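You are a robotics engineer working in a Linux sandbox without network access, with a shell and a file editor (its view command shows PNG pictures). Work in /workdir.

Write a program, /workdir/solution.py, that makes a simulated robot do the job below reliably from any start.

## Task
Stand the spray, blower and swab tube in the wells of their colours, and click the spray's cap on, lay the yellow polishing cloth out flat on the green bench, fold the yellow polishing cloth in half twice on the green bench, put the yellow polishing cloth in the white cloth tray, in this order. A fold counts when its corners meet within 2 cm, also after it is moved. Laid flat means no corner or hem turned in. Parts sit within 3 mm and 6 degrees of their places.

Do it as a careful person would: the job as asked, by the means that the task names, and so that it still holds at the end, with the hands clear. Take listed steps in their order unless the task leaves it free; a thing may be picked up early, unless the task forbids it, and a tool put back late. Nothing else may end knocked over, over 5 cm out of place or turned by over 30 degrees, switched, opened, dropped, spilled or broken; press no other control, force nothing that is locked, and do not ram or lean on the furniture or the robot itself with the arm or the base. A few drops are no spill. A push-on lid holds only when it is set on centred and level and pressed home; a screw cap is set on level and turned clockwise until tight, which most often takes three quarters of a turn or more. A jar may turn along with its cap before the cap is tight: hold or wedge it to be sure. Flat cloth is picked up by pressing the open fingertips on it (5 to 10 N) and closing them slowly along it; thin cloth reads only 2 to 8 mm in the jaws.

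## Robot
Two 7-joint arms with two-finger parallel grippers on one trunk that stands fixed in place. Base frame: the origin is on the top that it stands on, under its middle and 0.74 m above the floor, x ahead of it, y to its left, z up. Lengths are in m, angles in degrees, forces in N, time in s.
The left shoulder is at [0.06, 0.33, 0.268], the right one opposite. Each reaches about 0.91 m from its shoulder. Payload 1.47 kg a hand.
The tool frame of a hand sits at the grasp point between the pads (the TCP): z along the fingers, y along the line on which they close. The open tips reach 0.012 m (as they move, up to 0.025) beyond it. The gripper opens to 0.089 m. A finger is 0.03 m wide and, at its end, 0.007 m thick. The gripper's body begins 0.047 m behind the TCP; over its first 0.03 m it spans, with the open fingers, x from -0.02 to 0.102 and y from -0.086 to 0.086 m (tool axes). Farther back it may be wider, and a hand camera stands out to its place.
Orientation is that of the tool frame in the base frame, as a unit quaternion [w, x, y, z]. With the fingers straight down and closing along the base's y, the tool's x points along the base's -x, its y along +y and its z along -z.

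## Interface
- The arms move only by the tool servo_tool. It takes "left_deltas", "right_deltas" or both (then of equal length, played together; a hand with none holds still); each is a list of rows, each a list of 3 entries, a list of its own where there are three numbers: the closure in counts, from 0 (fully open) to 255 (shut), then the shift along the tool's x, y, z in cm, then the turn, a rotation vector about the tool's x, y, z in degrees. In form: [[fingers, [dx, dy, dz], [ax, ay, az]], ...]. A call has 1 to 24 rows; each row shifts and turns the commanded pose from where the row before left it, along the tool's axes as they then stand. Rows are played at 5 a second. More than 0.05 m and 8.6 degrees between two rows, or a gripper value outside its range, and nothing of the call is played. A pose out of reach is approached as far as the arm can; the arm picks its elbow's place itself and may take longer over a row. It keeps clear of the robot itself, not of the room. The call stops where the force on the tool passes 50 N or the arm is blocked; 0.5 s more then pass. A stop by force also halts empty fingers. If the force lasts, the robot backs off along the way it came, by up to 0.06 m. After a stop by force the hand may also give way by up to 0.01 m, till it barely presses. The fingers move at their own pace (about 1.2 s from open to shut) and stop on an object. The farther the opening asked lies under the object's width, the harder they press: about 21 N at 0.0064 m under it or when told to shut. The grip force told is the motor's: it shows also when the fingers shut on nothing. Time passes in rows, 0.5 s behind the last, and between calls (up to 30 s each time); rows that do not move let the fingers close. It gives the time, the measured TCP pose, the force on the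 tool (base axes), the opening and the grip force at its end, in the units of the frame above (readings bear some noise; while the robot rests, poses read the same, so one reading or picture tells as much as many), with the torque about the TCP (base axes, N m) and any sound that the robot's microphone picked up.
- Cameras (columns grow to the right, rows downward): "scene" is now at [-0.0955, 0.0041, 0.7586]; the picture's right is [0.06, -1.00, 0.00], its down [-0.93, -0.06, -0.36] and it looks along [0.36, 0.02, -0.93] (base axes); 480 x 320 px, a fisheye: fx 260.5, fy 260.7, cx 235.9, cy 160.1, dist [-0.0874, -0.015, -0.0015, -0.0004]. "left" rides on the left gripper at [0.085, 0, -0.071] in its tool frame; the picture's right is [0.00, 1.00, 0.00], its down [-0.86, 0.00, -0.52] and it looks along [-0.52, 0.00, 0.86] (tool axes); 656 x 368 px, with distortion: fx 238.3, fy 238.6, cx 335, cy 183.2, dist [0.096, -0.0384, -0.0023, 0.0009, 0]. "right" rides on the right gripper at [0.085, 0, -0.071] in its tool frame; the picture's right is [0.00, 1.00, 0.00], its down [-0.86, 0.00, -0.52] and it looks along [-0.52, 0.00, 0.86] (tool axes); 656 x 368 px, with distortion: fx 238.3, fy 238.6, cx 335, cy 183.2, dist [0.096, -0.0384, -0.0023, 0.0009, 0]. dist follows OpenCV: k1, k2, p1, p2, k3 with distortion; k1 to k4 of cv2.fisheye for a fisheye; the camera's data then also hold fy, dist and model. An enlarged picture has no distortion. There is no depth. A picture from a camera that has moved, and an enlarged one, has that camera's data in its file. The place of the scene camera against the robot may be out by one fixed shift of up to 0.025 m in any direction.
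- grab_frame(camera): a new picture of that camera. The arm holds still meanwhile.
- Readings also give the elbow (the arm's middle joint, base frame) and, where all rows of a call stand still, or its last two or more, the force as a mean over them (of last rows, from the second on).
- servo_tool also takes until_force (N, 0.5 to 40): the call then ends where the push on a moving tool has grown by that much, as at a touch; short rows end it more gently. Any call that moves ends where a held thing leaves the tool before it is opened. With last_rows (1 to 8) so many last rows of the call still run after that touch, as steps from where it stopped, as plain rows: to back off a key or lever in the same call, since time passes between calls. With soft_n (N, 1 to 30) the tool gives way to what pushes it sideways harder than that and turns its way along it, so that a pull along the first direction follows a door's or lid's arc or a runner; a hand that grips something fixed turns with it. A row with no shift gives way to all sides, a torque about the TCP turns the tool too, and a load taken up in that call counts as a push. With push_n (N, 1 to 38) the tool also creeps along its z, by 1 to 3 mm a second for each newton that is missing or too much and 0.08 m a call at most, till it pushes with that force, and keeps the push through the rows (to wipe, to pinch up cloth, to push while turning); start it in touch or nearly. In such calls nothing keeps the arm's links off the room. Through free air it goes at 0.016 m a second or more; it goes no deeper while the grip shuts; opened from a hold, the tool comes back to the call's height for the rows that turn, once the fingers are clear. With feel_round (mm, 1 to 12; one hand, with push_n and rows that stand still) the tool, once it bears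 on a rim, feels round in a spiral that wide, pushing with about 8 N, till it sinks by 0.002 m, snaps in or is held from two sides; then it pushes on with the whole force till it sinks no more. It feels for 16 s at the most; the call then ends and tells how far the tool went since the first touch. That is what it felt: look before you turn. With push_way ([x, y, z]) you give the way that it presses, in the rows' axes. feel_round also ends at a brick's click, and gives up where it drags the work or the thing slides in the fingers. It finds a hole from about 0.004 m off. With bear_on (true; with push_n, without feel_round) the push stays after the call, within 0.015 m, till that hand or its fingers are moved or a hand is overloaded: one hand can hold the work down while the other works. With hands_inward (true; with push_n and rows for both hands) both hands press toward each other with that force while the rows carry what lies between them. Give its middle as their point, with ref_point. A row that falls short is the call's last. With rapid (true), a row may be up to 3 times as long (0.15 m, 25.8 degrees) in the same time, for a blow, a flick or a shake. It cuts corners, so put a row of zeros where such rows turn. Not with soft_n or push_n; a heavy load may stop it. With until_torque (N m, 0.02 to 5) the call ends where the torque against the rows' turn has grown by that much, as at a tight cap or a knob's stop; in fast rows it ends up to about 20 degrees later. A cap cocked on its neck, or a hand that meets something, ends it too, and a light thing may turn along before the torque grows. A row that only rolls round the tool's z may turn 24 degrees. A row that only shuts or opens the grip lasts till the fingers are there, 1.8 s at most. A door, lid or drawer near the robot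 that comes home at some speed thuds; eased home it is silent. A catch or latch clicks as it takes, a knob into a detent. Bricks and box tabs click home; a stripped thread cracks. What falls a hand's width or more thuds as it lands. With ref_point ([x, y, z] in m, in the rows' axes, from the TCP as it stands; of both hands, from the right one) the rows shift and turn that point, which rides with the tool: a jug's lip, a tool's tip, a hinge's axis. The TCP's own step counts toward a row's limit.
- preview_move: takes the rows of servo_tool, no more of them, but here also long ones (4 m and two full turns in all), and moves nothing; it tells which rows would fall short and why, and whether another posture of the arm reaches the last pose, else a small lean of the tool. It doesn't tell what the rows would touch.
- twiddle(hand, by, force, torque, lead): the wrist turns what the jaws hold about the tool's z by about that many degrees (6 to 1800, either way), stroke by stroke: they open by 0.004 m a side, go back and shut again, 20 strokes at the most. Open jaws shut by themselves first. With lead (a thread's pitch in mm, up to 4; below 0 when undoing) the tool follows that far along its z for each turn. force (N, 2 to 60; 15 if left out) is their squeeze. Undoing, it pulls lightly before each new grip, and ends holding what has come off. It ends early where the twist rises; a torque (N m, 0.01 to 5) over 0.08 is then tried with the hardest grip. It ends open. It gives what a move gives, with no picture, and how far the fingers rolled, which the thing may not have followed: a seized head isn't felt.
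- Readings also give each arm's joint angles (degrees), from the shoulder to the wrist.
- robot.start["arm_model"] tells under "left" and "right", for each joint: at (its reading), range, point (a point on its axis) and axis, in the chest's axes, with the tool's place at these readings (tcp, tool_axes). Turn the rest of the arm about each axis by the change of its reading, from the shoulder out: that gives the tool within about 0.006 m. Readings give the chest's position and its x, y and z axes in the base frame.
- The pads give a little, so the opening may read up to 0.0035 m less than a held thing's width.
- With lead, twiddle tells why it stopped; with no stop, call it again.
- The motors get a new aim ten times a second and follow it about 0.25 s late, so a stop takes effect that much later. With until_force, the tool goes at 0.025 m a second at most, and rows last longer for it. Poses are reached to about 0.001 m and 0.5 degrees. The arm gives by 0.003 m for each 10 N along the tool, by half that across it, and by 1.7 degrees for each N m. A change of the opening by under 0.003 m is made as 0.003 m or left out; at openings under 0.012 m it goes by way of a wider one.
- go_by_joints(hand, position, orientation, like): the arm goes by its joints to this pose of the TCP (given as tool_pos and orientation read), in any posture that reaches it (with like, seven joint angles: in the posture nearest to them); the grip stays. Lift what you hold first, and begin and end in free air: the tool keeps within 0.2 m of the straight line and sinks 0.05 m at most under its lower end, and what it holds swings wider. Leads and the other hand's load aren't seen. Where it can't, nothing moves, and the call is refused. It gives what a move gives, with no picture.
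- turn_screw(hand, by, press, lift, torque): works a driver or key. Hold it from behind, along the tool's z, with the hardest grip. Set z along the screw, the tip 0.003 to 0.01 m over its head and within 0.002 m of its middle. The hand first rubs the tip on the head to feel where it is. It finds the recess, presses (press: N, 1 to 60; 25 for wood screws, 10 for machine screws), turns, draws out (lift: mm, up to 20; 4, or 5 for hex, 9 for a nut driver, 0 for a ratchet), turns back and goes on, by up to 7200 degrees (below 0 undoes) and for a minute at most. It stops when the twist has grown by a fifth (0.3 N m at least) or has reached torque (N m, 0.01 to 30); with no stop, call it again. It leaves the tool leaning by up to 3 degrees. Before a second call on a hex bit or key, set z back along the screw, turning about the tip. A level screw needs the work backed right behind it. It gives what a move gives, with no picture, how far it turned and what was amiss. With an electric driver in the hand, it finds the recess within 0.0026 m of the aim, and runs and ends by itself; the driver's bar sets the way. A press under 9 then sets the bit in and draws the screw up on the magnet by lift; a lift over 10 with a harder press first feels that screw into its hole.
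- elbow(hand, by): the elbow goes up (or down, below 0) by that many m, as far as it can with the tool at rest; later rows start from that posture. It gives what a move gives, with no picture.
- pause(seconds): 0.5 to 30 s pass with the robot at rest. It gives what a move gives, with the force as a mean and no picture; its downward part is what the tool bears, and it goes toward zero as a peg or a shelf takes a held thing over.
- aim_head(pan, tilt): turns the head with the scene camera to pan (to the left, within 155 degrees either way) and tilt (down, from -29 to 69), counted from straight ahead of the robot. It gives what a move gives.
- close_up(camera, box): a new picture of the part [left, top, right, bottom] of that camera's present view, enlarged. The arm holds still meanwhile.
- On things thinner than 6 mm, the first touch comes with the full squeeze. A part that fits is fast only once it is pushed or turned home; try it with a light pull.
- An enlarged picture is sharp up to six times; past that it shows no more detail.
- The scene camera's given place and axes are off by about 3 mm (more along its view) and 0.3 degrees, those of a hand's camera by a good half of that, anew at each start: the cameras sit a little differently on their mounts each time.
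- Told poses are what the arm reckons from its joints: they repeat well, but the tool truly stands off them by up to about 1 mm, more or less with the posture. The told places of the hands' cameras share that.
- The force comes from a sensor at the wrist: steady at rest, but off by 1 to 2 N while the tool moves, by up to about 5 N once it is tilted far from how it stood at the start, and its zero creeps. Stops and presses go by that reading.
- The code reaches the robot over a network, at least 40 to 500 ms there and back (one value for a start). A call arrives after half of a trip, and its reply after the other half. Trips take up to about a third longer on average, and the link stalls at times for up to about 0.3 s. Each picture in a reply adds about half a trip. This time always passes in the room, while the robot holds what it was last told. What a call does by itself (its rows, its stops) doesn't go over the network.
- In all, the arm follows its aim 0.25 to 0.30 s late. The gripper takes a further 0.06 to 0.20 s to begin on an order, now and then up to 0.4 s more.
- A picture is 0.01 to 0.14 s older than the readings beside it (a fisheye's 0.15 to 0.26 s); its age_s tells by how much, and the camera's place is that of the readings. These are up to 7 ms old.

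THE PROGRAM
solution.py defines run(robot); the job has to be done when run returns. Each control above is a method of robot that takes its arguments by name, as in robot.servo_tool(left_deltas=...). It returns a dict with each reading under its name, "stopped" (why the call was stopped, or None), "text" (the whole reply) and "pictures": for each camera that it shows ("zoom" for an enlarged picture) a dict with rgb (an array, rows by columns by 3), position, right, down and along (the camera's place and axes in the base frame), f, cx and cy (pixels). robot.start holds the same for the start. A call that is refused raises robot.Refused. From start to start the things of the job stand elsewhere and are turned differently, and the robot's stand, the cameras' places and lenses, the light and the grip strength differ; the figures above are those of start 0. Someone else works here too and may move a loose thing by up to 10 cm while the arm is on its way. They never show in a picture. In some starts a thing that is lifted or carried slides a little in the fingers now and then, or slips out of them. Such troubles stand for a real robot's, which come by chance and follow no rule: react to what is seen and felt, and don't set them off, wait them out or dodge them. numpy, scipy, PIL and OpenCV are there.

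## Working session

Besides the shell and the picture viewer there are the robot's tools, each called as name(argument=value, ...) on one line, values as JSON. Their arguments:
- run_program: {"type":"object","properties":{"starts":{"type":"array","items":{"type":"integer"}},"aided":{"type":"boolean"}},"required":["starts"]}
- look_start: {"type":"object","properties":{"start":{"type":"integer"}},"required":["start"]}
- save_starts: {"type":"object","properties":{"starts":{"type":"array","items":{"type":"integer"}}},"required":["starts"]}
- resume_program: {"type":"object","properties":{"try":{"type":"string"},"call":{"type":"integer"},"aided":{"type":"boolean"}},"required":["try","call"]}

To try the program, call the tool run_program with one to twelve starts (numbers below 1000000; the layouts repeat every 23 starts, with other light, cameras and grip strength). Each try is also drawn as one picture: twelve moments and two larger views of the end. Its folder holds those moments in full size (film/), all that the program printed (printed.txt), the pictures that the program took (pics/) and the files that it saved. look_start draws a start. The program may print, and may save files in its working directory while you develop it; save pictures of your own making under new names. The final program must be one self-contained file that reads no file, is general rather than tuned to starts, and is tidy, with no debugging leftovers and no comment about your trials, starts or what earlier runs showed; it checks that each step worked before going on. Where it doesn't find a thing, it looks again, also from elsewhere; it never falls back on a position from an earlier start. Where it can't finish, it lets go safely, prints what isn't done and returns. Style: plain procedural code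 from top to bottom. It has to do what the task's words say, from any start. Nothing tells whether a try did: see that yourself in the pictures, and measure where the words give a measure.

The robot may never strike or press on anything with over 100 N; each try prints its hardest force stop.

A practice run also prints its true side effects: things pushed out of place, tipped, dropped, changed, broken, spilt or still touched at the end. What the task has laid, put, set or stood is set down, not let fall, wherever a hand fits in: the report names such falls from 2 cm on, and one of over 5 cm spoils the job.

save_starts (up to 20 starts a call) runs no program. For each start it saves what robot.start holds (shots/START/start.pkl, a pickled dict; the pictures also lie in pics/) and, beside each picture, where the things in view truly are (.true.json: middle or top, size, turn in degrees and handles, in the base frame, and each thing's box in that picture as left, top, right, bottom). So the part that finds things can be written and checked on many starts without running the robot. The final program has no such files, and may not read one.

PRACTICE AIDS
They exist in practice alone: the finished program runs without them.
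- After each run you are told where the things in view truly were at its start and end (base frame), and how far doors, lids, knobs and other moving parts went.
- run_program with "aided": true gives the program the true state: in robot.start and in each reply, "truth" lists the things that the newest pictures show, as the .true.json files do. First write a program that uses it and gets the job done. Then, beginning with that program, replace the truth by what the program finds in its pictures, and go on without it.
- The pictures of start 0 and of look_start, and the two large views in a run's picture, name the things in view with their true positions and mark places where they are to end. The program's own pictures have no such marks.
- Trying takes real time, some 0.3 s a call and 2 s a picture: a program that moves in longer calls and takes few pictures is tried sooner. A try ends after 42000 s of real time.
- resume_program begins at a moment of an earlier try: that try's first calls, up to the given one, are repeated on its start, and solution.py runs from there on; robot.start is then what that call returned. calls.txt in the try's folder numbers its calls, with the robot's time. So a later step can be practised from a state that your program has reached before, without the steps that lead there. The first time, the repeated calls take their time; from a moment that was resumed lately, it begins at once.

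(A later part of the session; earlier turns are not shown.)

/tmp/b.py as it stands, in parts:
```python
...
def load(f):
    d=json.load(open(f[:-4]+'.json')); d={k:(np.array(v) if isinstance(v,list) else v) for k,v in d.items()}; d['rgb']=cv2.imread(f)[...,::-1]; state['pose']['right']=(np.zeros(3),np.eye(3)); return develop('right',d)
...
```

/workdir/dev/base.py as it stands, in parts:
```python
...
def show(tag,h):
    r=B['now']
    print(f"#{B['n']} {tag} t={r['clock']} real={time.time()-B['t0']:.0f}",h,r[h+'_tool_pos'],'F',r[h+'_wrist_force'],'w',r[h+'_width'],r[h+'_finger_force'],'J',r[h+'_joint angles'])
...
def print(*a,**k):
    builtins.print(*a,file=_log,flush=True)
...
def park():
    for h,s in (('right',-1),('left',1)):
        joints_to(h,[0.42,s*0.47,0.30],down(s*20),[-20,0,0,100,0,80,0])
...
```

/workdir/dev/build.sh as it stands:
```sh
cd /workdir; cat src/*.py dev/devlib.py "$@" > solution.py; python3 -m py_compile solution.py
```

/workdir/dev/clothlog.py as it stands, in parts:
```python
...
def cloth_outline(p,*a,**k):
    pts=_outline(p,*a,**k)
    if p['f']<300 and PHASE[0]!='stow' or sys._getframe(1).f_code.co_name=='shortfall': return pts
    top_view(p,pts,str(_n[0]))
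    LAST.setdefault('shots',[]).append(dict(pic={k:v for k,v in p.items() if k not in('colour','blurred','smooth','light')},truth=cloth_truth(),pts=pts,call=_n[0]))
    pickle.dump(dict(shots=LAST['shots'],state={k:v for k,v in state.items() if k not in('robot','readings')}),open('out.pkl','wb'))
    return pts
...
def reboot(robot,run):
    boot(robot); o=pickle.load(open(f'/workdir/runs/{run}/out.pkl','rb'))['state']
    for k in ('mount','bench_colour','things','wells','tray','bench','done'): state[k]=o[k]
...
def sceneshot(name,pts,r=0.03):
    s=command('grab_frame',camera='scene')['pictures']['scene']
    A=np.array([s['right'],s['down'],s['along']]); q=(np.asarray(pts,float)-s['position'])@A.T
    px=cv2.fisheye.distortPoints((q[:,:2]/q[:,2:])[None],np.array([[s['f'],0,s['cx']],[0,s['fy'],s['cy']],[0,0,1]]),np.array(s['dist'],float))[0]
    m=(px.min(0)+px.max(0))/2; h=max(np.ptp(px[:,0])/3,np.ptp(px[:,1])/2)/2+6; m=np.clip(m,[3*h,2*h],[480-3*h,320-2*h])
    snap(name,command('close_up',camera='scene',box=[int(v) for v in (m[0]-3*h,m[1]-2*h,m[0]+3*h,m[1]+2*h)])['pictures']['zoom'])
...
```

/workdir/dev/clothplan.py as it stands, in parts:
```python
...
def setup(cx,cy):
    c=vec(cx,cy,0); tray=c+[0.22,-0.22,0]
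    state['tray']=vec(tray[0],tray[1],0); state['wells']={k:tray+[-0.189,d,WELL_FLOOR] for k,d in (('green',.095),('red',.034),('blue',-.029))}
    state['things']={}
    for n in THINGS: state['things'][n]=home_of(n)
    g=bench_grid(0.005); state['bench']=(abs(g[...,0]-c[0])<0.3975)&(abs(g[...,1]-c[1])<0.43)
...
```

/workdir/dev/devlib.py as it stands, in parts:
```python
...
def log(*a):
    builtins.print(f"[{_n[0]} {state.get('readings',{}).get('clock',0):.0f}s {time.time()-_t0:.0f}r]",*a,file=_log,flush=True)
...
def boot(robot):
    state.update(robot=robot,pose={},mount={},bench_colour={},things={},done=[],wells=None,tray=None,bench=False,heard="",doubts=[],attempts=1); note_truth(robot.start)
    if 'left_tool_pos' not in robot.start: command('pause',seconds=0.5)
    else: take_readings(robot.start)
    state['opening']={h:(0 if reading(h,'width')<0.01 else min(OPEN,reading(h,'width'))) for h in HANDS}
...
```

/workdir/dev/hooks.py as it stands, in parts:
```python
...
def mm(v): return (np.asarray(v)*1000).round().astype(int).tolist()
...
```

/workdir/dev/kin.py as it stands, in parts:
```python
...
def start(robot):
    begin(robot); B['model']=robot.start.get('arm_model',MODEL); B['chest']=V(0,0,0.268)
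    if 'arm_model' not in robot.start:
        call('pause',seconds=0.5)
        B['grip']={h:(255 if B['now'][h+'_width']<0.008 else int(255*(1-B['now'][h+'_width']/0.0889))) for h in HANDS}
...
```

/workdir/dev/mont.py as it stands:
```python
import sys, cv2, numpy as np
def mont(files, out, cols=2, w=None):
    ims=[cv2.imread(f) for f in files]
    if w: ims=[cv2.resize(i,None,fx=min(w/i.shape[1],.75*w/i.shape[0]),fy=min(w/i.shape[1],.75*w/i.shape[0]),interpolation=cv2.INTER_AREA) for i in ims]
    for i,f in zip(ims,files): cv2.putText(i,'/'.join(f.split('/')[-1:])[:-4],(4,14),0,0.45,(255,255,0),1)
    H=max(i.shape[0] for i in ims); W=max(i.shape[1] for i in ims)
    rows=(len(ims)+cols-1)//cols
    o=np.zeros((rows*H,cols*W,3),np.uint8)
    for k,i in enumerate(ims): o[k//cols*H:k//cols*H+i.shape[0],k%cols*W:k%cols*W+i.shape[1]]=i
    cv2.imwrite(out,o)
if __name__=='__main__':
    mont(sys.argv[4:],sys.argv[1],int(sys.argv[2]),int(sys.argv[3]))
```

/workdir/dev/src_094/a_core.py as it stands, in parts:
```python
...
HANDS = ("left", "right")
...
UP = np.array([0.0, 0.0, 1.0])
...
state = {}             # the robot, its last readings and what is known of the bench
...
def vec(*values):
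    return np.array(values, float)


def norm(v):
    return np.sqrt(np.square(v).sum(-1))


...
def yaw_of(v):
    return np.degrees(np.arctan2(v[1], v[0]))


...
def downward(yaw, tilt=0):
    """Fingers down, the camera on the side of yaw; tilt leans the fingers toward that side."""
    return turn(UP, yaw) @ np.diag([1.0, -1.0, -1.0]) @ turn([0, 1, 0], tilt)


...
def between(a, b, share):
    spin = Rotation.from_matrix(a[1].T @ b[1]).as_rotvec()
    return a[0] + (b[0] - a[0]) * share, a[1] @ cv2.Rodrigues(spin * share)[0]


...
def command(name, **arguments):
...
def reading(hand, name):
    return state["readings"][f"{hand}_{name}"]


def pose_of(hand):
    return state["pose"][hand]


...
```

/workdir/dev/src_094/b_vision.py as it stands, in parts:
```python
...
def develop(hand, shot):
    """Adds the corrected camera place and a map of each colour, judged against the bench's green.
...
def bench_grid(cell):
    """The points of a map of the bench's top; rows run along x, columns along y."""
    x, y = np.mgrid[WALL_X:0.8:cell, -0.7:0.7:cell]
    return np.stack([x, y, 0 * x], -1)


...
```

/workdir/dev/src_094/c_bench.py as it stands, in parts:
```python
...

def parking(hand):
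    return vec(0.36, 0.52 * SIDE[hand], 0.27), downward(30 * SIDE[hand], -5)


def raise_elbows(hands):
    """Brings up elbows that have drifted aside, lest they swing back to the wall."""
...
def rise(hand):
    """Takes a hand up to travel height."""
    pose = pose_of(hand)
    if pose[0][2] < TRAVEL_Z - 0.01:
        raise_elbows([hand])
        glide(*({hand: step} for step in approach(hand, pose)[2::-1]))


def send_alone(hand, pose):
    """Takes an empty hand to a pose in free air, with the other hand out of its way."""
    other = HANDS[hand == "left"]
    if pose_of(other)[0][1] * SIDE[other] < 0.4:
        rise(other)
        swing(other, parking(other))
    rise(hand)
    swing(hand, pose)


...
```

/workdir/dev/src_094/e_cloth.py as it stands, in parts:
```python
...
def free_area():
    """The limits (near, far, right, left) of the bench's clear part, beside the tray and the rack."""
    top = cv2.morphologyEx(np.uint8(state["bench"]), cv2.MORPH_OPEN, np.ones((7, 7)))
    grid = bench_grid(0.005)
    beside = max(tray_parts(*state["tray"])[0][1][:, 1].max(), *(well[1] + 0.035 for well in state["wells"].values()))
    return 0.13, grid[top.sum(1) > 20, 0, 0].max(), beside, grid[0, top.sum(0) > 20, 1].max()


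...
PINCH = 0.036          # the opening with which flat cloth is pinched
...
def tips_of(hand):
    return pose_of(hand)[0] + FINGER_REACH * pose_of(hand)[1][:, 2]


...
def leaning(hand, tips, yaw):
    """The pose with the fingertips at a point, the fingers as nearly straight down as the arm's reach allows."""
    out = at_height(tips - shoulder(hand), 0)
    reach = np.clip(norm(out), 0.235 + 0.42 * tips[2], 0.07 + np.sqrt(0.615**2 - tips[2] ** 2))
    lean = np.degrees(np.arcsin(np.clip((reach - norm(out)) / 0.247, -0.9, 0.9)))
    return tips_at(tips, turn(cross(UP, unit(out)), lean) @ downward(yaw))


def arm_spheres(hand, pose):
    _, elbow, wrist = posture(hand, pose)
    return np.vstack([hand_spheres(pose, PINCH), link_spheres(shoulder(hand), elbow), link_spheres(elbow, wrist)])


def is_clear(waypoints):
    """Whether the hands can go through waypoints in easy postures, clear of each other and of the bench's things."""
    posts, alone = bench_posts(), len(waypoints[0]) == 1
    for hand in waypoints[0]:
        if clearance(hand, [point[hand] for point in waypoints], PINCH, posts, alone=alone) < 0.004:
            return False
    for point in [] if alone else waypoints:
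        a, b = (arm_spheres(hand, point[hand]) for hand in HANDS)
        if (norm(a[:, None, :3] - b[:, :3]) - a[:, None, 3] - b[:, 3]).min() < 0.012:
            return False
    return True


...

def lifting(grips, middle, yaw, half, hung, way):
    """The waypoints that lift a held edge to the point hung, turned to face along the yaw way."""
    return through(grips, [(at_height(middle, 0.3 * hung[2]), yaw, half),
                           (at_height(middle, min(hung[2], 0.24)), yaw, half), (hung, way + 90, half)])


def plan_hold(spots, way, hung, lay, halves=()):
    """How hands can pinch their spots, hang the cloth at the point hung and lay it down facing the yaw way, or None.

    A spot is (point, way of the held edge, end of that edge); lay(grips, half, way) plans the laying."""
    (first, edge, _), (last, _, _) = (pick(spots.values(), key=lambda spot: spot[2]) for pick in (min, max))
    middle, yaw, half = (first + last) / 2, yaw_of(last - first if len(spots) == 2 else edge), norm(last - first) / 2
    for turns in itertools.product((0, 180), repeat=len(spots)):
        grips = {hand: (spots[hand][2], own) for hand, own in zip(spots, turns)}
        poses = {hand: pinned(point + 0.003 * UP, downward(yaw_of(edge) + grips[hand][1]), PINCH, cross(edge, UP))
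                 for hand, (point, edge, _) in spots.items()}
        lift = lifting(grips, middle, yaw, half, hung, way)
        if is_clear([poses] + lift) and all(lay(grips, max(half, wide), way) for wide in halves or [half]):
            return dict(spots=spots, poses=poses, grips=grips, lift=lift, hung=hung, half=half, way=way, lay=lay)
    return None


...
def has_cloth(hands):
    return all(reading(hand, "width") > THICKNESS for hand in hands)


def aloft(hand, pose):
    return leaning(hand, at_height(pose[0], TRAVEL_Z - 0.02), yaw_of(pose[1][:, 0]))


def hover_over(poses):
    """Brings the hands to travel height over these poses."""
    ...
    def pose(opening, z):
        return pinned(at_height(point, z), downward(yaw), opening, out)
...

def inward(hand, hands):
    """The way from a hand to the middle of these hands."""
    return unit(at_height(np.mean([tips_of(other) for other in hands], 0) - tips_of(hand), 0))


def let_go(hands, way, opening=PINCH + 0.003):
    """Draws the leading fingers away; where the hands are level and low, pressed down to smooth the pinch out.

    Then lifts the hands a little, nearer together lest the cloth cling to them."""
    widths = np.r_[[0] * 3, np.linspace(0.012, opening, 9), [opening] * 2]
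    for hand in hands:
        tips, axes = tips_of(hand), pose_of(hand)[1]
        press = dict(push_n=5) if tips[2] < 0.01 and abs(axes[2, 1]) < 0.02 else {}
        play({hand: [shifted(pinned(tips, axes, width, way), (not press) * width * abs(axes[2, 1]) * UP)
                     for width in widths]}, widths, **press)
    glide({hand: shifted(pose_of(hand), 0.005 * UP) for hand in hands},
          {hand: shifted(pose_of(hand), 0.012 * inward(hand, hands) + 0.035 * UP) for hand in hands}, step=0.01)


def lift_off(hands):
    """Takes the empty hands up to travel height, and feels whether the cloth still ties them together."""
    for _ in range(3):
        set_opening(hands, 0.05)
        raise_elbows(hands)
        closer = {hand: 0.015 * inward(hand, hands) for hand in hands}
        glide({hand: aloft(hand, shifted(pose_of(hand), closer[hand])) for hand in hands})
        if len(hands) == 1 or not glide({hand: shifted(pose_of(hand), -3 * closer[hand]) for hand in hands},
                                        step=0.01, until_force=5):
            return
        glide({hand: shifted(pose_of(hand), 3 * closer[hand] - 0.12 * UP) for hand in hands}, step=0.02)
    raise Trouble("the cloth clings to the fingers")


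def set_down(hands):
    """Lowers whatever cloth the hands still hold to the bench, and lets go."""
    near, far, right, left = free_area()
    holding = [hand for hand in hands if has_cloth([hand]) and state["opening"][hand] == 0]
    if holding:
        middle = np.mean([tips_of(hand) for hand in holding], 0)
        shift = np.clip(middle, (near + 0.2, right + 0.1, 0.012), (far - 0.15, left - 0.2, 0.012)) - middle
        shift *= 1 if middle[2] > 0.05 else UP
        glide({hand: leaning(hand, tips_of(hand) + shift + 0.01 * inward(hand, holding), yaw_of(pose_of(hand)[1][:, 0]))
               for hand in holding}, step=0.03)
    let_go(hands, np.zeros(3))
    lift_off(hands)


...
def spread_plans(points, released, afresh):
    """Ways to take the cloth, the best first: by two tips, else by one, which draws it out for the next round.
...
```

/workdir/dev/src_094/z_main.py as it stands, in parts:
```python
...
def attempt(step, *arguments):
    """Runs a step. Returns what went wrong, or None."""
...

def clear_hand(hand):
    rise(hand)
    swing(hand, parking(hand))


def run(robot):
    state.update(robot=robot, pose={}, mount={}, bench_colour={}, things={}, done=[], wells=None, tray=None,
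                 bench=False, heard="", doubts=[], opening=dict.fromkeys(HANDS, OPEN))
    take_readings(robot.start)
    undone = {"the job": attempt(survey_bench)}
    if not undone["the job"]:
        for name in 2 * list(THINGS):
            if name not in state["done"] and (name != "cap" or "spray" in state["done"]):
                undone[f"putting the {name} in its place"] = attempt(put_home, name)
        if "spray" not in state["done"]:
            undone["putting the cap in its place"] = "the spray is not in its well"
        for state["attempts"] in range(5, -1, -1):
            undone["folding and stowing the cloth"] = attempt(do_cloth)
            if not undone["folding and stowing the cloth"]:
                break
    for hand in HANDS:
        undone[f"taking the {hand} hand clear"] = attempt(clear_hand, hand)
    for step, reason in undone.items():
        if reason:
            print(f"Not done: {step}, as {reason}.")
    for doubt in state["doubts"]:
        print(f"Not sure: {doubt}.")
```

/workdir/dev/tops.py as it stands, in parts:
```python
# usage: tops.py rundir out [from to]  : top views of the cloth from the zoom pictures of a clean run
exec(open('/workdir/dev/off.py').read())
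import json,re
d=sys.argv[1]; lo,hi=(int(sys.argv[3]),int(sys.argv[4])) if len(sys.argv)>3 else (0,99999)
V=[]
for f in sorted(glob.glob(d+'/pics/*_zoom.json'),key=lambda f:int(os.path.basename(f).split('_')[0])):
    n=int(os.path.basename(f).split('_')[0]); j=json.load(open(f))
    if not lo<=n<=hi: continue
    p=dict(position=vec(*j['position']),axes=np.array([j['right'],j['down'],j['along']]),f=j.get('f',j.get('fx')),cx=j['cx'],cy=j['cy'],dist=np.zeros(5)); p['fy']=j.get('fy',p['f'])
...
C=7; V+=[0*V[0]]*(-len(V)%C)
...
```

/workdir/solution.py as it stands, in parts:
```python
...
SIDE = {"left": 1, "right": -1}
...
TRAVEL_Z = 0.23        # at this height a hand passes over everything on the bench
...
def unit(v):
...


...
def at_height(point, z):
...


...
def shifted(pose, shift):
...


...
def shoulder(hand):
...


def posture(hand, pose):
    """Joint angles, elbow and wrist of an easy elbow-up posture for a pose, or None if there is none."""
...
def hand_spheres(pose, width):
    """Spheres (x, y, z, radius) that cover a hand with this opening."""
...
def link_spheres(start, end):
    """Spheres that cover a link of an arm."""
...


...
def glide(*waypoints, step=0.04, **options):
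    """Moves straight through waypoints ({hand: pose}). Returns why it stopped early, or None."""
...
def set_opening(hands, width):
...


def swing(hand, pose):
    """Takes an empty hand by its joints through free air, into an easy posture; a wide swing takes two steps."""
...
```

```bash
cd /workdir && for s in 122 108; do echo == $s; k=$([ $s = 122 ] && echo 352 || echo 253); head -n $k runs/094_start$s/calls.txt | awk '{c=substr($4,1,2); if(c=="go") printf "\n%s ",$1; printf "%.1f%s ", $2-t,(c=="se"?"":c); t=$2}' | awk 'NF>5'; done; grep -h "STOP" runs/08[0-9]_start*/log.txt | grep -v touch | cut -c1-150 | head -20
```

```text
== 122
11 1.9go 1.4 0.0gr 2.3 0.1gr 1.2cl 1.3 1.6 1.6 1.1 2.0 0.1cl 0.9 3.0 1.9 1.2 1.4 0.0cl 2.3 
30 2.3go 2.2 0.1gr 1.5 0.1gr 0.5cl 1.3 1.7 1.6 1.0 3.7 0.0cl 0.9 3.0 1.9 1.2 1.3 0.0cl 2.4 
49 1.6go 1.4 0.2gr 1.6 0.1gr 0.5cl 1.7 1.8 1.5 1.2 4.1 0.0cl 0.9 3.0 2.2 1.2 1.2 0.3cl 2.0el 1.4 
69 2.3go 1.5 0.0gr 1.5 0.1gr 0.3cl 1.3 1.8 1.6 1.2 4.1 0.0cl 0.9 2.9 1.6 1.9 1.8 1.8 1.2 1.3 0.0cl 1.5 1.1 1.2 1.5 1.9 1.8 1.8 1.4 1.5 
100 1.9go 0.0gr 0.1cl 0.2gr 0.1cl 
105 3.3go 1.8 0.8 2.1 1.4 3.2 5.5 1.4 0.9el 5.5 3.6 3.4 1.6 1.1 0.9el 1.6 
126 3.1go 1.8 0.8 2.1 1.4 3.2 2.7 0.8 2.0 1.4 3.2 4.5 4.3 0.9el 5.5 3.0 3.5 3.4 1.7 1.2 1.6 2.4 
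154 2.9go 1.9 0.8 1.8 1.5 3.2 1.8 0.9 1.8 2.0 3.2 5.5 1.4 1.7 5.5 2.6 3.4 3.5 1.6 1.2 1.6 2.4 
183 1.7go 2.4 0.9 2.0 1.4 3.2 1.1 1.9 3.8 4.5 2.9 1.3 0.9el 2.0 0.9 2.5 1.6 1.4el 2.1 2.4 
210 2.9go 2.7 1.0 1.8 1.4 3.3 1.8 0.8 2.0 2.0 3.3 4.0 1.9 5.5 2.6 3.4 3.5 1.6 1.2 1.7 2.4 
238 1.9go 2.6 0.8 1.8 1.5 3.2 1.0 1.2 3.8 4.4 3.0 1.2 1.0el 2.1 1.1 2.3 0.8 1.4el 2.0 2.4 
264 1.5go 1.8 0.8 2.1 1.4 3.2 5.5 0.9el 5.4 3.7 3.4 1.6 1.0 1.7 
283 2.9go 1.8 0.9 2.8 1.4 3.3 1.8 0.8 1.8 1.5 3.2 4.6 2.4 5.5 2.6 3.5 3.4 1.6 1.2 1.9 2.4 
310 2.4go 1.8 0.9 2.0 1.4 3.3 1.8 0.8 1.8 1.5 3.8 4.2 1.8 0.9el 5.5 3.0 3.4 3.5 1.6 1.2 1.7 2.4 
== 108
11 2.3go 1.4 0.0gr 1.9 0.1gr 0.8cl 1.3 1.6 2.0 1.0 2.4 0.1cl 0.9 3.1 2.0 1.2 1.4 0.0cl 2.3 
30 1.7go 1.4 0.0gr 1.4 0.1gr 0.4cl 1.3 1.6 1.7 1.0 3.6 0.1cl 0.9 3.0 1.8 1.2 1.3 0.1cl 2.1el 1.4 
50 2.0go 1.3 0.1gr 1.8 0.0gr 0.6cl 1.4 1.6 1.4 1.1 4.4 0.1cl 0.9 2.5 1.5 4.2 2.0 1.7 1.2 2.7 
70 0.9go 1.4 0.1gr 1.5 0.1gr 0.5cl 1.3 1.7 1.6 1.2 4.5 0.0cl 0.9 3.1 1.7 1.2 1.3 0.0cl 1.2el 1.5 
90 1.5go 1.4 0.1gr 1.5 0.0gr 0.2cl 1.3 1.6 1.4 1.1 2.4 0.1cl 0.9 3.0 1.8 1.8 1.3 1.2 0.1cl 1.5 
111 2.7go 0.1gr 0.1cl 0.2gr 0.2cl 
116 3.0go 2.7 0.8 1.8 1.5 3.2 5.5 1.8 5.4 3.7 3.4 1.6 1.3 1.6 
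135 3.1go 2.8 0.8 1.9 1.4 3.2 1.9 0.8 2.0 1.5 3.2 4.8 1.7 5.7 2.7 3.5 3.4 1.6 1.4 1.7 2.4 
162 2.9go 1.8 0.8 1.9 1.4 3.2 2.6 0.9 2.0 1.5 3.2 4.9 1.4 0.9el 5.6 4.5 3.4 3.4 1.8 1.0 0.9el 1.8 1.1 1.7 0.8 0.9el 1.3 2.4 
212 3.0go 2.7 0.9 2.0 1.4 3.3 1.8 0.8 2.0 1.5 3.2 4.7 1.4 5.6 3.6 3.4 3.5 1.6 1.2 2.0 2.5 
[152 274s 778r] STOP servo_tool stopped in row 19 (right hand): the held thing left the tool
[147 253s 741r] STOP servo_tool stopped in row 1 (left hand): the held thing left the tool
[116 189s 316r] STOP servo_tool stopped in row 15 (left hand): the held thing left the tool
[35 48s 63r] STOP servo_tool stopped in row 2 (right hand): the held thing left the tool
[56 91s 112r] STOP servo_tool stopped in row 4 (right hand): the held thing left the tool
[58 115s 133r] STOP servo_tool stopped in row 6 (right hand): it sank and bears again, or is held from two sides
[79 127s 147r] STOP servo_tool stopped in row 3 (right hand): the held thing left the tool
[23 41s 54r] STOP servo_tool stopped in row 9 (right hand): the held thing left the tool
[59 107s 100r] STOP servo_tool stopped in row 3 (right hand): the arm was blocked (forearm on something outside)
[33 54s 48r] STOP servo_tool stopped in row 3 (right hand): the held thing left the tool
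[37 50s 50r] STOP servo_tool stopped in row 2 (right hand): the held thing left the tool
[261 488s 1385r] STOP servo_tool stopped in row 6 (right hand): the held thing left the tool
[127 238s 426r] STOP servo_tool stopped in row 21 (left hand): the held thing left the tool
[148 286s 571r] STOP servo_tool stopped in row 5 (left hand): the held thing left the tool
```

```bash
cd /workdir && sed -n 176,200p runs/094_start122/calls.txt | tr '\n' ';'; python3 dev/tops.py runs/094_start122 out/a.png 100 380; python3 dev/tops.py runs/094_start108 out/b.png 100 290; python3 - <<'P'
import cv2,numpy as np
cv2.imwrite('/workdir/out/m.png',np.vstack([cv2.imread(f'/workdir/out/{s}.png') for s in 'ab']))
P
```

```text
176 306.7 s go_by_joints;177 308.9 s go_by_joints;178 310.6 s servo_tool;179 310.6 s grab_frame;180 310.8 s close_up;181 312.3 s go_by_joints;182 314.9 s go_by_joints;183 316.6 s go_by_joints;184 319.0 s servo_tool;185 319.9 s servo_tool;186 321.9 s servo_tool;187 323.3 s servo_tool;188 326.5 s servo_tool;189 327.6 s servo_tool;190 329.5 s servo_tool;191 333.3 s servo_tool;192 337.8 s servo_tool;193 340.7 s servo_tool;194 342.0 s servo_tool;195 342.9 s elbow;196 344.9 s servo_tool;197 345.8 s servo_tool;198 348.3 s servo_tool;199 349.9 s servo_tool;200 351.3 s elbow;14
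14
```

View /workdir/out/m.png

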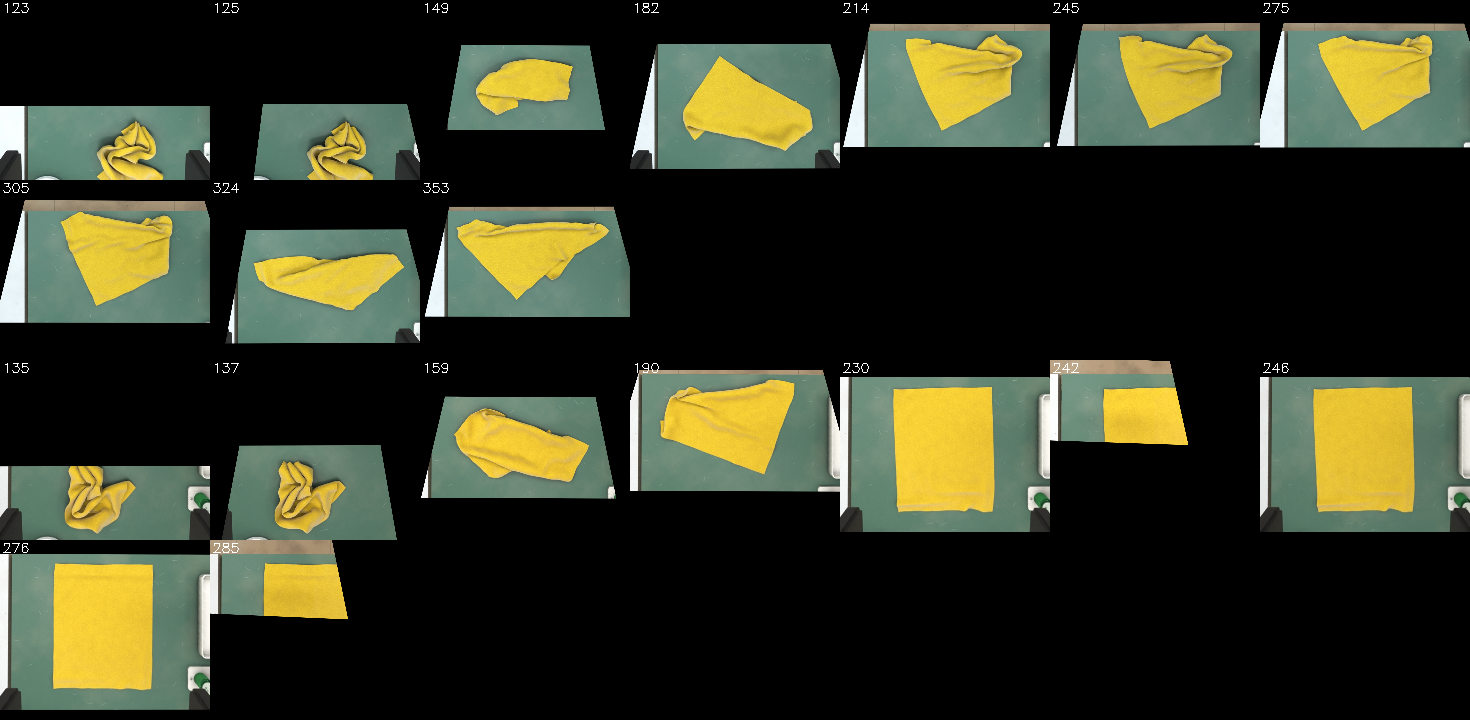

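```bash
cd /workdir && cat >> dev/clothplan.py <<'P'
def load_zoom(d,n):
    import json
    j=json.load(open(f'{d}/pics/{n:03d}_zoom.json')); im=cv2.imread(f'{d}/pics/{n:03d}_zoom.png')[...,::-1]
    shot=dict(rgb=im,position=vec(*j['position']),right=j['right'],down=j['down'],along=j['along'],f=j.get('f',j.get('fx')),cx=j['cx'],cy=j['cy'])
    state['pose']['left']=(vec(0.48, 0.16, 0.42), downward(0, 5)); return develop('left',shot)
def armgap(point):
    a,b=(arm_spheres(h,point[h]) for h in HANDS); G=norm(a[:, None, :3] - b[:, :3]) - a[:, None, 3] - b[:, 3]
    i,j=np.unravel_index(G.argmin(),G.shape); return round(G.min()*1000),int(i),int(j)
if sys.argv[1]=='pic':
    b=eval(sys.argv[3]); setup(*b); g=bench_grid(0.005); state['bench']=(abs(g[...,0]-b[0])<0.4025)&(abs(g[...,1]-b[1])<0.4425)
    for n in sys.argv[4:]:
        P=cloth_outline(load_zoom(sys.argv[2],int(n)))
        for k,p in enumerate(filter(None,spread_plans(P,[],False))):
            print(n,{h:(q[0].round(3).tolist(),round(yaw_of(q[1][:,0]))) for h,q in p['poses'].items()})
            if len(p['poses'])==2:
                h1,h2=p['poses']; Q=p['poses']; A={h:aloft(h,Q[h]) for h in Q}
                print('  first',[armgap({h1:between(A[h1],Q[h1],s),h2:A[h2]}) for s in np.linspace(0,1,5)])
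                print('  second',[armgap({h2:between(A[h2],Q[h2],s),h1:Q[h1]}) for s in np.linspace(0,1,5)])
            if k==3: break
P
python3 dev/clothplan.py pic runs/094_start122 '(.16,-.05)' 214 275
cat > dev/e46.py <<'P'
def run(robot):
    log(robot.start.get('text','')[:1500]); boot(robot)
    for h in HANDS: show('at',h); log(yaw_of(pose_of(h)[1][:,0]),pose_of(h)[1][:,2],reading(h,'elbow'))
    for c in ('scene','left','right'): cv2.imwrite(c+'.png',command('grab_frame',camera=c)['pictures'][c]['rgb'][...,::-1])
    sceneshot('z',[pose_of(h)[0]+d*UP for h in HANDS for d in (0,.25)])
P
sh dev/build.sh dev/clothlog.py dev/hooks.py dev/e46.py
```

```text
214 {'left': ([0.497, 0.243, 0.027], 6), 'right': ([0.307, 0.156, 0.027], 24)}
  first [(28, 32, 5), (23, 32, 5), (16, 33, 0), (-6, 33, 0), (-3, 32, 0)]
  second [(-3, 32, 0), (-6, 33, 0), (16, 33, 0), (30, 32, 5), (30, 2, 0)]
214 {'right': ([0.487, -0.028, 0.027], 61), 'left': ([0.508, 0.233, 0.027], 95)}
  first [(92, 2, 0), (107, 2, 0), (136, 2, 0), (147, 2, 5), (160, 2, 5)]
  second [(160, 2, 5), (147, 2, 5), (136, 2, 0), (107, 2, 0), (92, 2, 0)]
214 {'left': ([0.497, 0.243, 0.027], 6)}
214 {'left': ([0.508, 0.233, 0.027], -85)}
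275 {'left': ([0.488, 0.26, 0.027], 13), 'right': ([0.307, 0.159, 0.027], 28)}
  first [(28, 2, 0), (28, 32, 5), (18, 33, 0), (-3, 33, 0), (3, 32, 0)]
  second [(3, 32, 0), (-3, 33, 0), (18, 33, 0), (34, 32, 5), (28, 2, 0)]
275 {'left': ([0.488, 0.26, 0.027], 13)}
275 {'left': ([0.508, 0.25, 0.027], -68)}
275 {'left': ([0.304, 0.147, 0.027], 122)}
```

resume_program(try="094_start122", call=189, aided=true)

```text
start 122: the program ran to its end; ended at 328 s after 5 calls; force stops 0; side effects: polishing cloth is still touched; picture: runs/095_start122/film.png
truly, at the start (base frame, m): dust blower middle [0.318, -0.434, 0.063], turned 100.0 degrees; swab tube middle [0.41, -0.426, 0.045], turned -177.0 degrees; spray cap middle [0.473, -0.419, 0.015], turned -123.0 degrees; yellow polishing cloth middle [0.186, 0.088, 0.017], its own corners [[0.227, 0.045, 0.001], [0.296, 0.068, 0.018], [0.121, 0.181, 0.002], [0.093, -0.009, 0.001]], 26% lying open; green bench top [0.16, -0.05, 0.0], turned 90.0 degrees; white cloth tray top [0.38, -0.27, 0.004], turned 90.0 degrees; white cloth tray middle [0.38, -0.27, 0.013], turned 90.0 degrees
truly, at the end (base frame, m): cleaner spray middle [0.19, -0.3, 0.06], turned -165.0 degrees; dust blower middle [0.19, -0.236, 0.068], turned 99.0 degrees; swab tube middle [0.189, -0.174, 0.05], turned -132.0 degrees; spray cap middle [0.19, -0.3, 0.106], turned -81.0 degrees; yellow polishing cloth middle [0.447, 0.078, 0.008], its own corners [[0.455, 0.067, 0.001], [0.509, 0.014, 0.007], [0.524, 0.246, 0.014], [0.268, 0.174, 0.004]], 53% lying open; green bench top [0.16, -0.05, 0.0], turned 90.0 degrees; white cloth tray top [0.38, -0.27, 0.004], turned 90.0 degrees; red test lead middle [0.208, 0.56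, 0.003]
```

```bash
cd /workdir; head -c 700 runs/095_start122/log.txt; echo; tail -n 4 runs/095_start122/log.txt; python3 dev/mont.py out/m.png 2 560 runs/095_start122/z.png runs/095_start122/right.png
```

```text
[0 0s 552r] clock: 327.6
left_tool_pos: [0.5004, 0.226, 0.0264]
left_orientation: [0.001, 0.999, 0.053, 0.0]
left_wrist_force: [-1.2, 1.4, 6.7]
left_torque: [0.09, -0.03, 0.02]
left_width: 0.0026
left_finger_force: 4.4
left_joint angles: [-15.6, 20.1, 27.9, 132.0, -17.8, 31.3, 32.3]
left_elbow: [0.2049, 0.3449, 0.5269]
right_tool_pos: [0.3072, 0.1561, 0.2039]
right_orientation: [0.002, 0.978, 0.208, 0.0]
right_wrist_force: [0.1, 0.2, 0.1]
right_torque: [-0.03, 0.01, 0.01]
right_width: 0.036
right_finger_force: 0.1
right_joint angles: [61.0, 15.6, 2.3, 101.2, -0.8, 63.3, 39.6]
right_elbow: [0.121, -0.2159, 0.5359]
right hand out of reach, approached as far as the arm can: row 2 (row 2: the ar
[0 328s 552r] at left [0.5004, 0.226, 0.0264] F [-1.2, 1.4, 6.7] w 0.0026 4.4 J [-15.6, 20.1, 27.9, 132.0, -17.8, 31.3, 32.3]
[0 328s 552r] 6.073731839332694 [ 0.0001 -0.002  -1.    ] [0.2049, 0.3449, 0.5269]
[0 328s 552r] at right [0.3072, 0.1561, 0.2039] F [0.1, 0.2, 0.1] w 0.036 0.1 J [61.0, 15.6, 2.3, 101.2, -0.8, 63.3, 39.6]
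[0 328s 552r] 24.01332332945058 [ 0.0008 -0.0039 -1.    ] [0.121, -0.2159, 0.5359]
```

View /workdir/out/m.png

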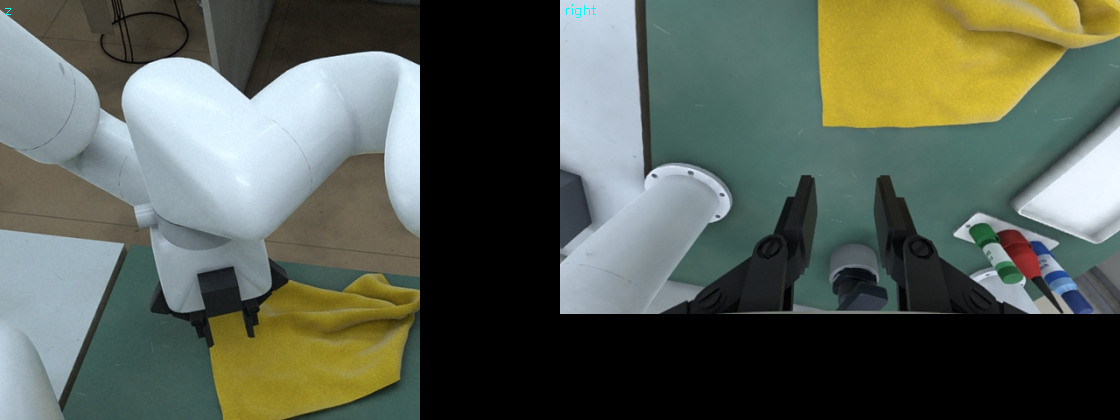

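```bash
cd /workdir && grep "out of reach" runs/095_start122/log.txt | cut -c1-600; cat > dev/e46.py <<'P'
def run(robot):
    global command
    reboot(robot,'088_start53'); c=command
    def command(name,**kw):
        r=c(name,**kw)
        if name in('servo_tool','elbow'): log(name,[(mm(r[h+'_tool_pos']),r[h+'_wrist_force']) for h in HANDS],[l[:200] for l in r['text'].split('\n') if 'reach' in l or 'stopped' in l])
        return r
    attempt(set_down,['left','right'])
P
sh dev/build.sh dev/clothlog.py dev/hooks.py dev/e46.py
```

```text
right hand out of reach, approached as far as the arm can: row 2 (row 2: the arm would meet the other arm; short by 0.026 m and 0.0 degrees)
```

resume_program(try="094_start122", call=189, aided=true)

```text
start 122: the program ran to its end; ended at 354 s after 13 calls; force stops 1, the hardest at 60 N; side effects: none; picture: runs/096_start122/film.png
truly, at the start (base frame, m): dust blower middle [0.318, -0.434, 0.063], turned 100.0 degrees; swab tube middle [0.41, -0.426, 0.045], turned -177.0 degrees; spray cap middle [0.473, -0.419, 0.015], turned -123.0 degrees; yellow polishing cloth middle [0.186, 0.088, 0.017], its own corners [[0.227, 0.045, 0.001], [0.296, 0.068, 0.018], [0.121, 0.181, 0.002], [0.093, -0.009, 0.001]], 26% lying open; green bench top [0.16, -0.05, 0.0], turned 90.0 degrees; white cloth tray top [0.38, -0.27, 0.004], turned 90.0 degrees; white cloth tray middle [0.38, -0.27, 0.013], turned 90.0 degrees
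truly, at the end (base frame, m): cleaner spray middle [0.19, -0.3, 0.06], turned -165.0 degrees; dust blower middle [0.19, -0.236, 0.068], turned 99.0 degrees; swab tube middle [0.189, -0.174, 0.05], turned -132.0 degrees; spray cap middle [0.19, -0.3, 0.106], turned -81.0 degrees; yellow polishing cloth middle [0.447, 0.078, 0.008], its own corners [[0.455, 0.067, 0.001], [0.509, 0.014, 0.007], [0.54, 0.264, 0.008], [0.267, 0.172, 0.004]], 55% lying open; green bench top [0.16, -0.05, 0.0], turned 90.0 degrees; white cloth tray top [0.38, -0.27, 0.004], turned 90.0 degrees
```

```bash
cd /workdir; grep -v -E "STOP|ELBOW" runs/096_start122/log.txt | sed 's/, /,/g' | cut -c1-420
```

```text
[0 328s 3r] set_down (['left','right'],) None
[1 329s 6r] servo_tool [([498,225,33],[-0.1,-0.2,-0.4]),([307,156,204],[0.2,0.2,0.1])] []
[2 332s 18r] servo_tool [([500,225,26],[-0.5,-0.8,4.3]),([307,156,204],[0.3,0.1,0.0])] []
[3 337s 29r] servo_tool [([500,225,26],[-0.4,-0.7,4.1]),([307,156,204],[0.3,0.1,-0.1])] []
[4 340s 34r] servo_tool [([487,221,58],[-0.1,-0.1,0.0]),([318,161,239],[0.2,0.4,0.0])] []
[5 341s 34r] servo_tool [([487,221,58],[-0.1,-0.2,-0.1]),([318,161,238],[0.1,0.3,-0.1])] []
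[6 342s 35r] elbow [([487,221,58],[-0.2,-0.2,0.0]),([318,161,238],[0.3,0.3,-0.1])] ['left hand out of reach,approached as far as the arm can: row 1']
[7 344s 36r] servo_tool [([475,223,226],[9.9,5.5,-18.2]),([330,172,251],[-9.8,-5.9,18.1])] []
[8 345s 37r] servo_tool [([479,219,235],[-0.1,-0.1,-0.3]),([328,166,236],[0.1,0.2,0.2])] ["stopped in row 2 (left hand): the force on the tool changed by as much as was asked (hand on the other arm); the commanded pose now lies on the row's line,as far along as the tool got"]
[9 348s 39r] servo_tool [([464,221,139],[0.4,0.5,-1.5]),([332,176,138],[-0.4,0.0,0.1])] ['stopped in row 7 (left hand): the force on the tool passed its limit at 60 N (the readings are from after the stop) (hand on the other arm); the commanded pose is now the measured one']
[10 349s 40r] servo_tool [([466,221,139],[0.1,-0.1,-0.3]),([332,175,138],[0.1,-0.1,-0.1])] []
[11 350s 41r] elbow [([465,221,139],[0.6,-0.1,-0.4]),([332,175,138],[-0.4,0.5,0.2])] []
[12 351s 42r] servo_tool [([464,230,235],[37.1,19.9,-0.9]),([325,183,237],[-36.7,-19.8,1.7])] []
[13 354s 43r] servo_tool [([494,230,240],[-0.2,0.0,0.0]),([304,166,239],[0.3,0.3,-0.1])] []
```

```bash
cd /workdir; grep -h "STOP" runs/0[678][0-9]_start*/log.txt | sed -E 's/^\[[^]]*\] //; s/row [0-9]+//; s/(left|right) hand/H/' | cut -c1-140 | sort | uniq -c | sort -rn | head -30; for d in runs/09[14]_start*; do echo -n "$d: "; awk '{c=substr($4,1,2); if(c=="go") printf "\n%s ",$1; if(c!="el") printf "%.1f%s ", $2-t,(c=="se"?"":c); t=$2}' $d/calls.txt | awk '$1>100 && NF>20 && !/gr/ {printf "%s(%d) ",$1,NF-2}'; echo; done
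```

```text
    545 STOP servo_tool stopped in  (H): touch
     13 STOP servo_tool stopped in  (H): the held thing left the tool
      2 STOP servo_tool stopped in  (H): the arm was blocked (upper arm on something outside)
      1 STOP servo_tool stopped in  (H): the arm was blocked (forearm on something outside)
      1 STOP servo_tool stopped in  (H): it sank and bears again, or is held from two sides
runs/091_start100: 114(20) 142(21) 170(21) 198(20) 
runs/091_start101: 118(20) 145(20) 191(20) 218(20) 
runs/091_start102: 115(27) 167(27) 201(27) 338(21) 367(20) 394(27) 428(27) 638(20) 665(20) 712(20) 741(20) 786(20) 846(20) 1147(20) 1174(21) 1202(20) 1229(20) 
runs/091_start103: 123(20) 
runs/091_start104: 123(20) 
runs/091_start105: 114(20) 141(20) 
runs/091_start106: 113(20) 140(20) 170(20) 482(19) 546(20) 575(20) 618(20) 
runs/091_start107: 119(20) 146(21) 193(27) 242(20) 
runs/094_start108: 135(20) 162(24) 212(20) 
runs/094_start109: 128(20) 155(27) 189(20) 216(20) 243(20) 357(21) 388(21) 418(20) 
runs/094_start110: 124(20) 151(20) 178(20) 206(20) 
runs/094_start111: 146(19) 172(20) 199(20) 227(20) 
runs/094_start112: 123(20) 150(21) 178(20) 
runs/094_start113: 118(27) 152(20) 
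runs/094_start114: 127(20) 154(20) 198(20) 225(20) 252(21) 
runs/094_start115: 133(20) 160(20) 
runs/094_start116: 115(20) 142(20) 169(20) 
runs/094_start117: 125(20) 154(20) 
runs/094_start122: 126(20) 154(21) 210(20) 283(20) 310(20) 
runs/094_start124: 117(20) 145(20) 198(20) 227(20) 275(21) 308(21) 
```

```bash
cd /workdir && python3 - <<'P'
def sub(f,a,b):
    s=open(f).read(); assert s.count(a)==1,(f,a,s.count(a)); open(f,'w').write(s.replace(a,b))
E='src/e_cloth.py'
sub(E,'''def arm_spheres(hand, pose):
    _, elbow, wrist = posture(hand, pose)
    return np.vstack([hand_spheres(pose, PINCH), link_spheres(shoulder(hand), elbow), link_spheres(elbow, wrist)])
''','''def arm_spheres(hand, pose):
    easy = posture(hand, pose)
    links = [link_spheres(shoulder(hand), easy[1]), link_spheres(easy[1], easy[2])] if easy else []
    return np.vstack([hand_spheres(pose, PINCH), *links])


def gap_between_arms(poses):
    a, b = (arm_spheres(hand, poses[hand]) for hand in HANDS)
    return (norm(a[:, None, :3] - b[:, :3]) - a[:, None, 3] - b[:, 3]).min()
''')
sub(E,'''    for point in [] if alone else waypoints:
        a, b = (arm_spheres(hand, point[hand]) for hand in HANDS)
        if (norm(a[:, None, :3] - b[:, :3]) - a[:, None, 3] - b[:, 3]).min() < 0.012:
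            return False
    return True
''','''    return alone or all(gap_between_arms({hand: between(a[hand], b[hand], share) for hand in HANDS}) > 0.025
                        for a, b in zip(waypoints, waypoints[1:]) for share in (0.25, 0.5, 0.75, 1))
''')
sub(E,'''def aloft(hand, pose):
    return leaning(hand, at_height(pose[0], TRAVEL_Z - 0.02), yaw_of(pose[1][:, 0]))


''','')
sub(E,'''def arm_spheres(hand, pose):''','''def aloft(hand, pose):
    return leaning(hand, at_height(pose[0], TRAVEL_Z - 0.02), yaw_of(pose[1][:, 0]))


def arm_spheres(hand, pose):''')
sub(E,'''def lifting(grips,''','''def descent(poses):
    """The waypoints in which the hands come down to these poses from travel height, one after the other."""
    return [{hand: pose if k < down else aloft(hand, pose) for k, (hand, pose) in enumerate(poses.items())}
            for down in range(len(poses) + 1)]


def lifting(grips,''')
sub(E,'''        if is_clear([poses] + lift) and all(''','''        if is_clear(descent(poses) + lift) and all(''')
sub(E,'''def inward(hand, hands):
    """The way from a hand to the middle of these hands."""
    return unit(at_height(np.mean([tips_of(other) for other in hands], 0) - tips_of(hand), 0))
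''','''def higher(hands, z):
    return {hand: shifted(pose_of(hand), z * UP) for hand in hands}


def nearer(poses, distance):
    """The hands' poses, each shifted toward the other by this distance, or by less where the arms would meet."""
    if len(poses) == 1:
        return poses
    across = unit(at_height(poses["right"][0] - poses["left"][0], 0))
    distance = min(distance, gap_between_arms(poses) / 2 - 0.007)
    return {hand: shifted(pose, SIDE[hand] * distance * across) for hand, pose in poses.items()}
''')
sub(E,'''    glide({hand: shifted(pose_of(hand), 0.005 * UP) for hand in hands},
          {hand: shifted(pose_of(hand), 0.012 * inward(hand, hands) + 0.035 * UP) for hand in hands}, step=0.01)
''','''    glide(higher(hands, 0.005), nearer(higher(hands, 0.035), 0.012), step=0.01)
''')
sub(E,'''        closer = {hand: 0.015 * inward(hand, hands) for hand in hands}
        glide({hand: aloft(hand, shifted(pose_of(hand), closer[hand])) for hand in hands})
        if len(hands) == 1 or not glide({hand: shifted(pose_of(hand), -3 * closer[hand]) for hand in hands},
                                        step=0.01, until_force=5):
            return
        glide({hand: shifted(pose_of(hand), 3 * closer[hand] - 0.12 * UP) for hand in hands}, step=0.02)
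''','''        glide(nearer({hand: aloft(hand, pose_of(hand)) for hand in hands}, 0.015))
        if len(hands) == 1 or not glide(nearer(higher(hands, 0), -0.045), step=0.01, until_force=5):
            return
        glide(nearer(higher(hands, -0.12), 0.045), step=0.02)
''')
sub(E,'''    """Lowers whatever cloth the hands still hold to the bench, and lets go."""
    near, far, right, left = free_area()
    holding = [hand for hand in hands if has_cloth([hand]) and state["opening"][hand] == 0]
    if holding:
        middle = np.mean([tips_of(hand) for hand in holding], 0)
        shift = np.clip(middle, (near + 0.2, right + 0.1, 0.012), (far - 0.15, left - 0.2, 0.012)) - middle
        shift *= 1 if middle[2] > 0.05 else UP
        glide({hand: leaning(hand, tips_of(hand) + shift + 0.01 * inward(hand, holding), yaw_of(pose_of(hand)[1][:, 0]))
               for hand in holding}, step=0.03)
    let_go(hands, np.zeros(3))
    lift_off(hands)
''','''    """Takes empty hands out of the way, lowers whatever cloth the others still hold to the bench, and lets go."""
    near, far, right, left = free_area()
    holding = [hand for hand in hands if has_cloth([hand]) and state["opening"][hand] == 0]
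    empty = [hand for hand in hands if hand not in holding]
    if empty:
        set_opening(empty, PINCH)
    for hand in empty:
        park(hand)
    if holding:
        middle = np.mean([tips_of(hand) for hand in holding], 0)
        shift = np.clip(middle, (near + 0.2, right + 0.12 * len(holding), 0.012), (far - 0.15, left - 0.2, 0.012))
        shift = (shift - middle) * (1 if middle[2] > 0.05 else UP)
        poses = {hand: leaning(hand, tips_of(hand) + shift, yaw_of(pose_of(hand)[1][:, 0])) for hand in holding}
        glide(nearer(poses, 0.01), step=0.03)
        let_go(holding, np.zeros(3))
        lift_off(holding)
''')
sub('src/c_bench.py','''def send_alone(hand, pose):''','''def park(hand):
    rise(hand)
    swing(hand, (vec(0.36, 0.52 * SIDE[hand], 0.27), downward(30 * SIDE[hand], -5)))


def send_alone(hand, pose):''')
sub('src/c_bench.py','''        rise(other)
        swing(other, parking(other))
''','''        park(other)
''')
sub('src/c_bench.py','''def parking(hand):
    return vec(0.36, 0.52 * SIDE[hand], 0.27), downward(30 * SIDE[hand], -5)


''','')
sub('src/z_main.py','''def clear_hand(hand):
    rise(hand)
    swing(hand, parking(hand))


''','')
sub('src/z_main.py','attempt(clear_hand, hand)','attempt(park, hand)')
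P
cat src/*.py > solution.py; python3 -m py_compile solution.py; awk 'length>120' solution.py; grep -n "inward\|parking" solution.py; python3 dev/clothplan.py pic runs/094_start122 '(.16,-.05)' 214 275 | grep -v "^  "; time timeout 550 python3 dev/clothplan.py all
```

```text
214 {'right': ([0.487, -0.028, 0.027], 61), 'left': ([0.508, 0.233, 0.027], 95)}
214 {'left': ([0.497, 0.243, 0.027], 6)}
214 {'left': ([0.508, 0.233, 0.027], -85)}
214 {'left': ([0.303, 0.144, 0.027], 119)}
275 {'left': ([0.488, 0.26, 0.027], 13)}
275 {'left': ([0.508, 0.25, 0.027], -68)}
275 {'left': ([0.304, 0.147, 0.027], 122)}
275 {'left': ([0.307, 0.159, 0.027], 28)}
(0.21, 0.05) ['... ... ... ... ... ... ... ... ... ... ', '... ... ... ... ... ... ... ... ... ... ']
(0.21, 0) ['... ... ... ... ... ... ... ... ... ... ', '... ... ... ... ... ... ... ... ... ... ']
(0.16, -0.05) ['... ... ... ... ... ... ... ... ... ... ', '... ... ... ... ... ... ... ... ... ... ']
(0.16, 0) ['... ... ... ... ... ... ... ... ... ... ', '... ... ... ... ... ... ... ... ... ... ']
(0.21, -0.05) ['... ... ... ... ... ... ... ... ... ... ', '... ... ... ... ... ... ... ... ... ... ']
(0.16, 0.05) ['... ... ... ... ... ... ... ... ... ... ', '... ... ... ... ... ... ... ... ... ... ']
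real	0m53.606s
user	0m53.112s
sys	0m0.046s
```

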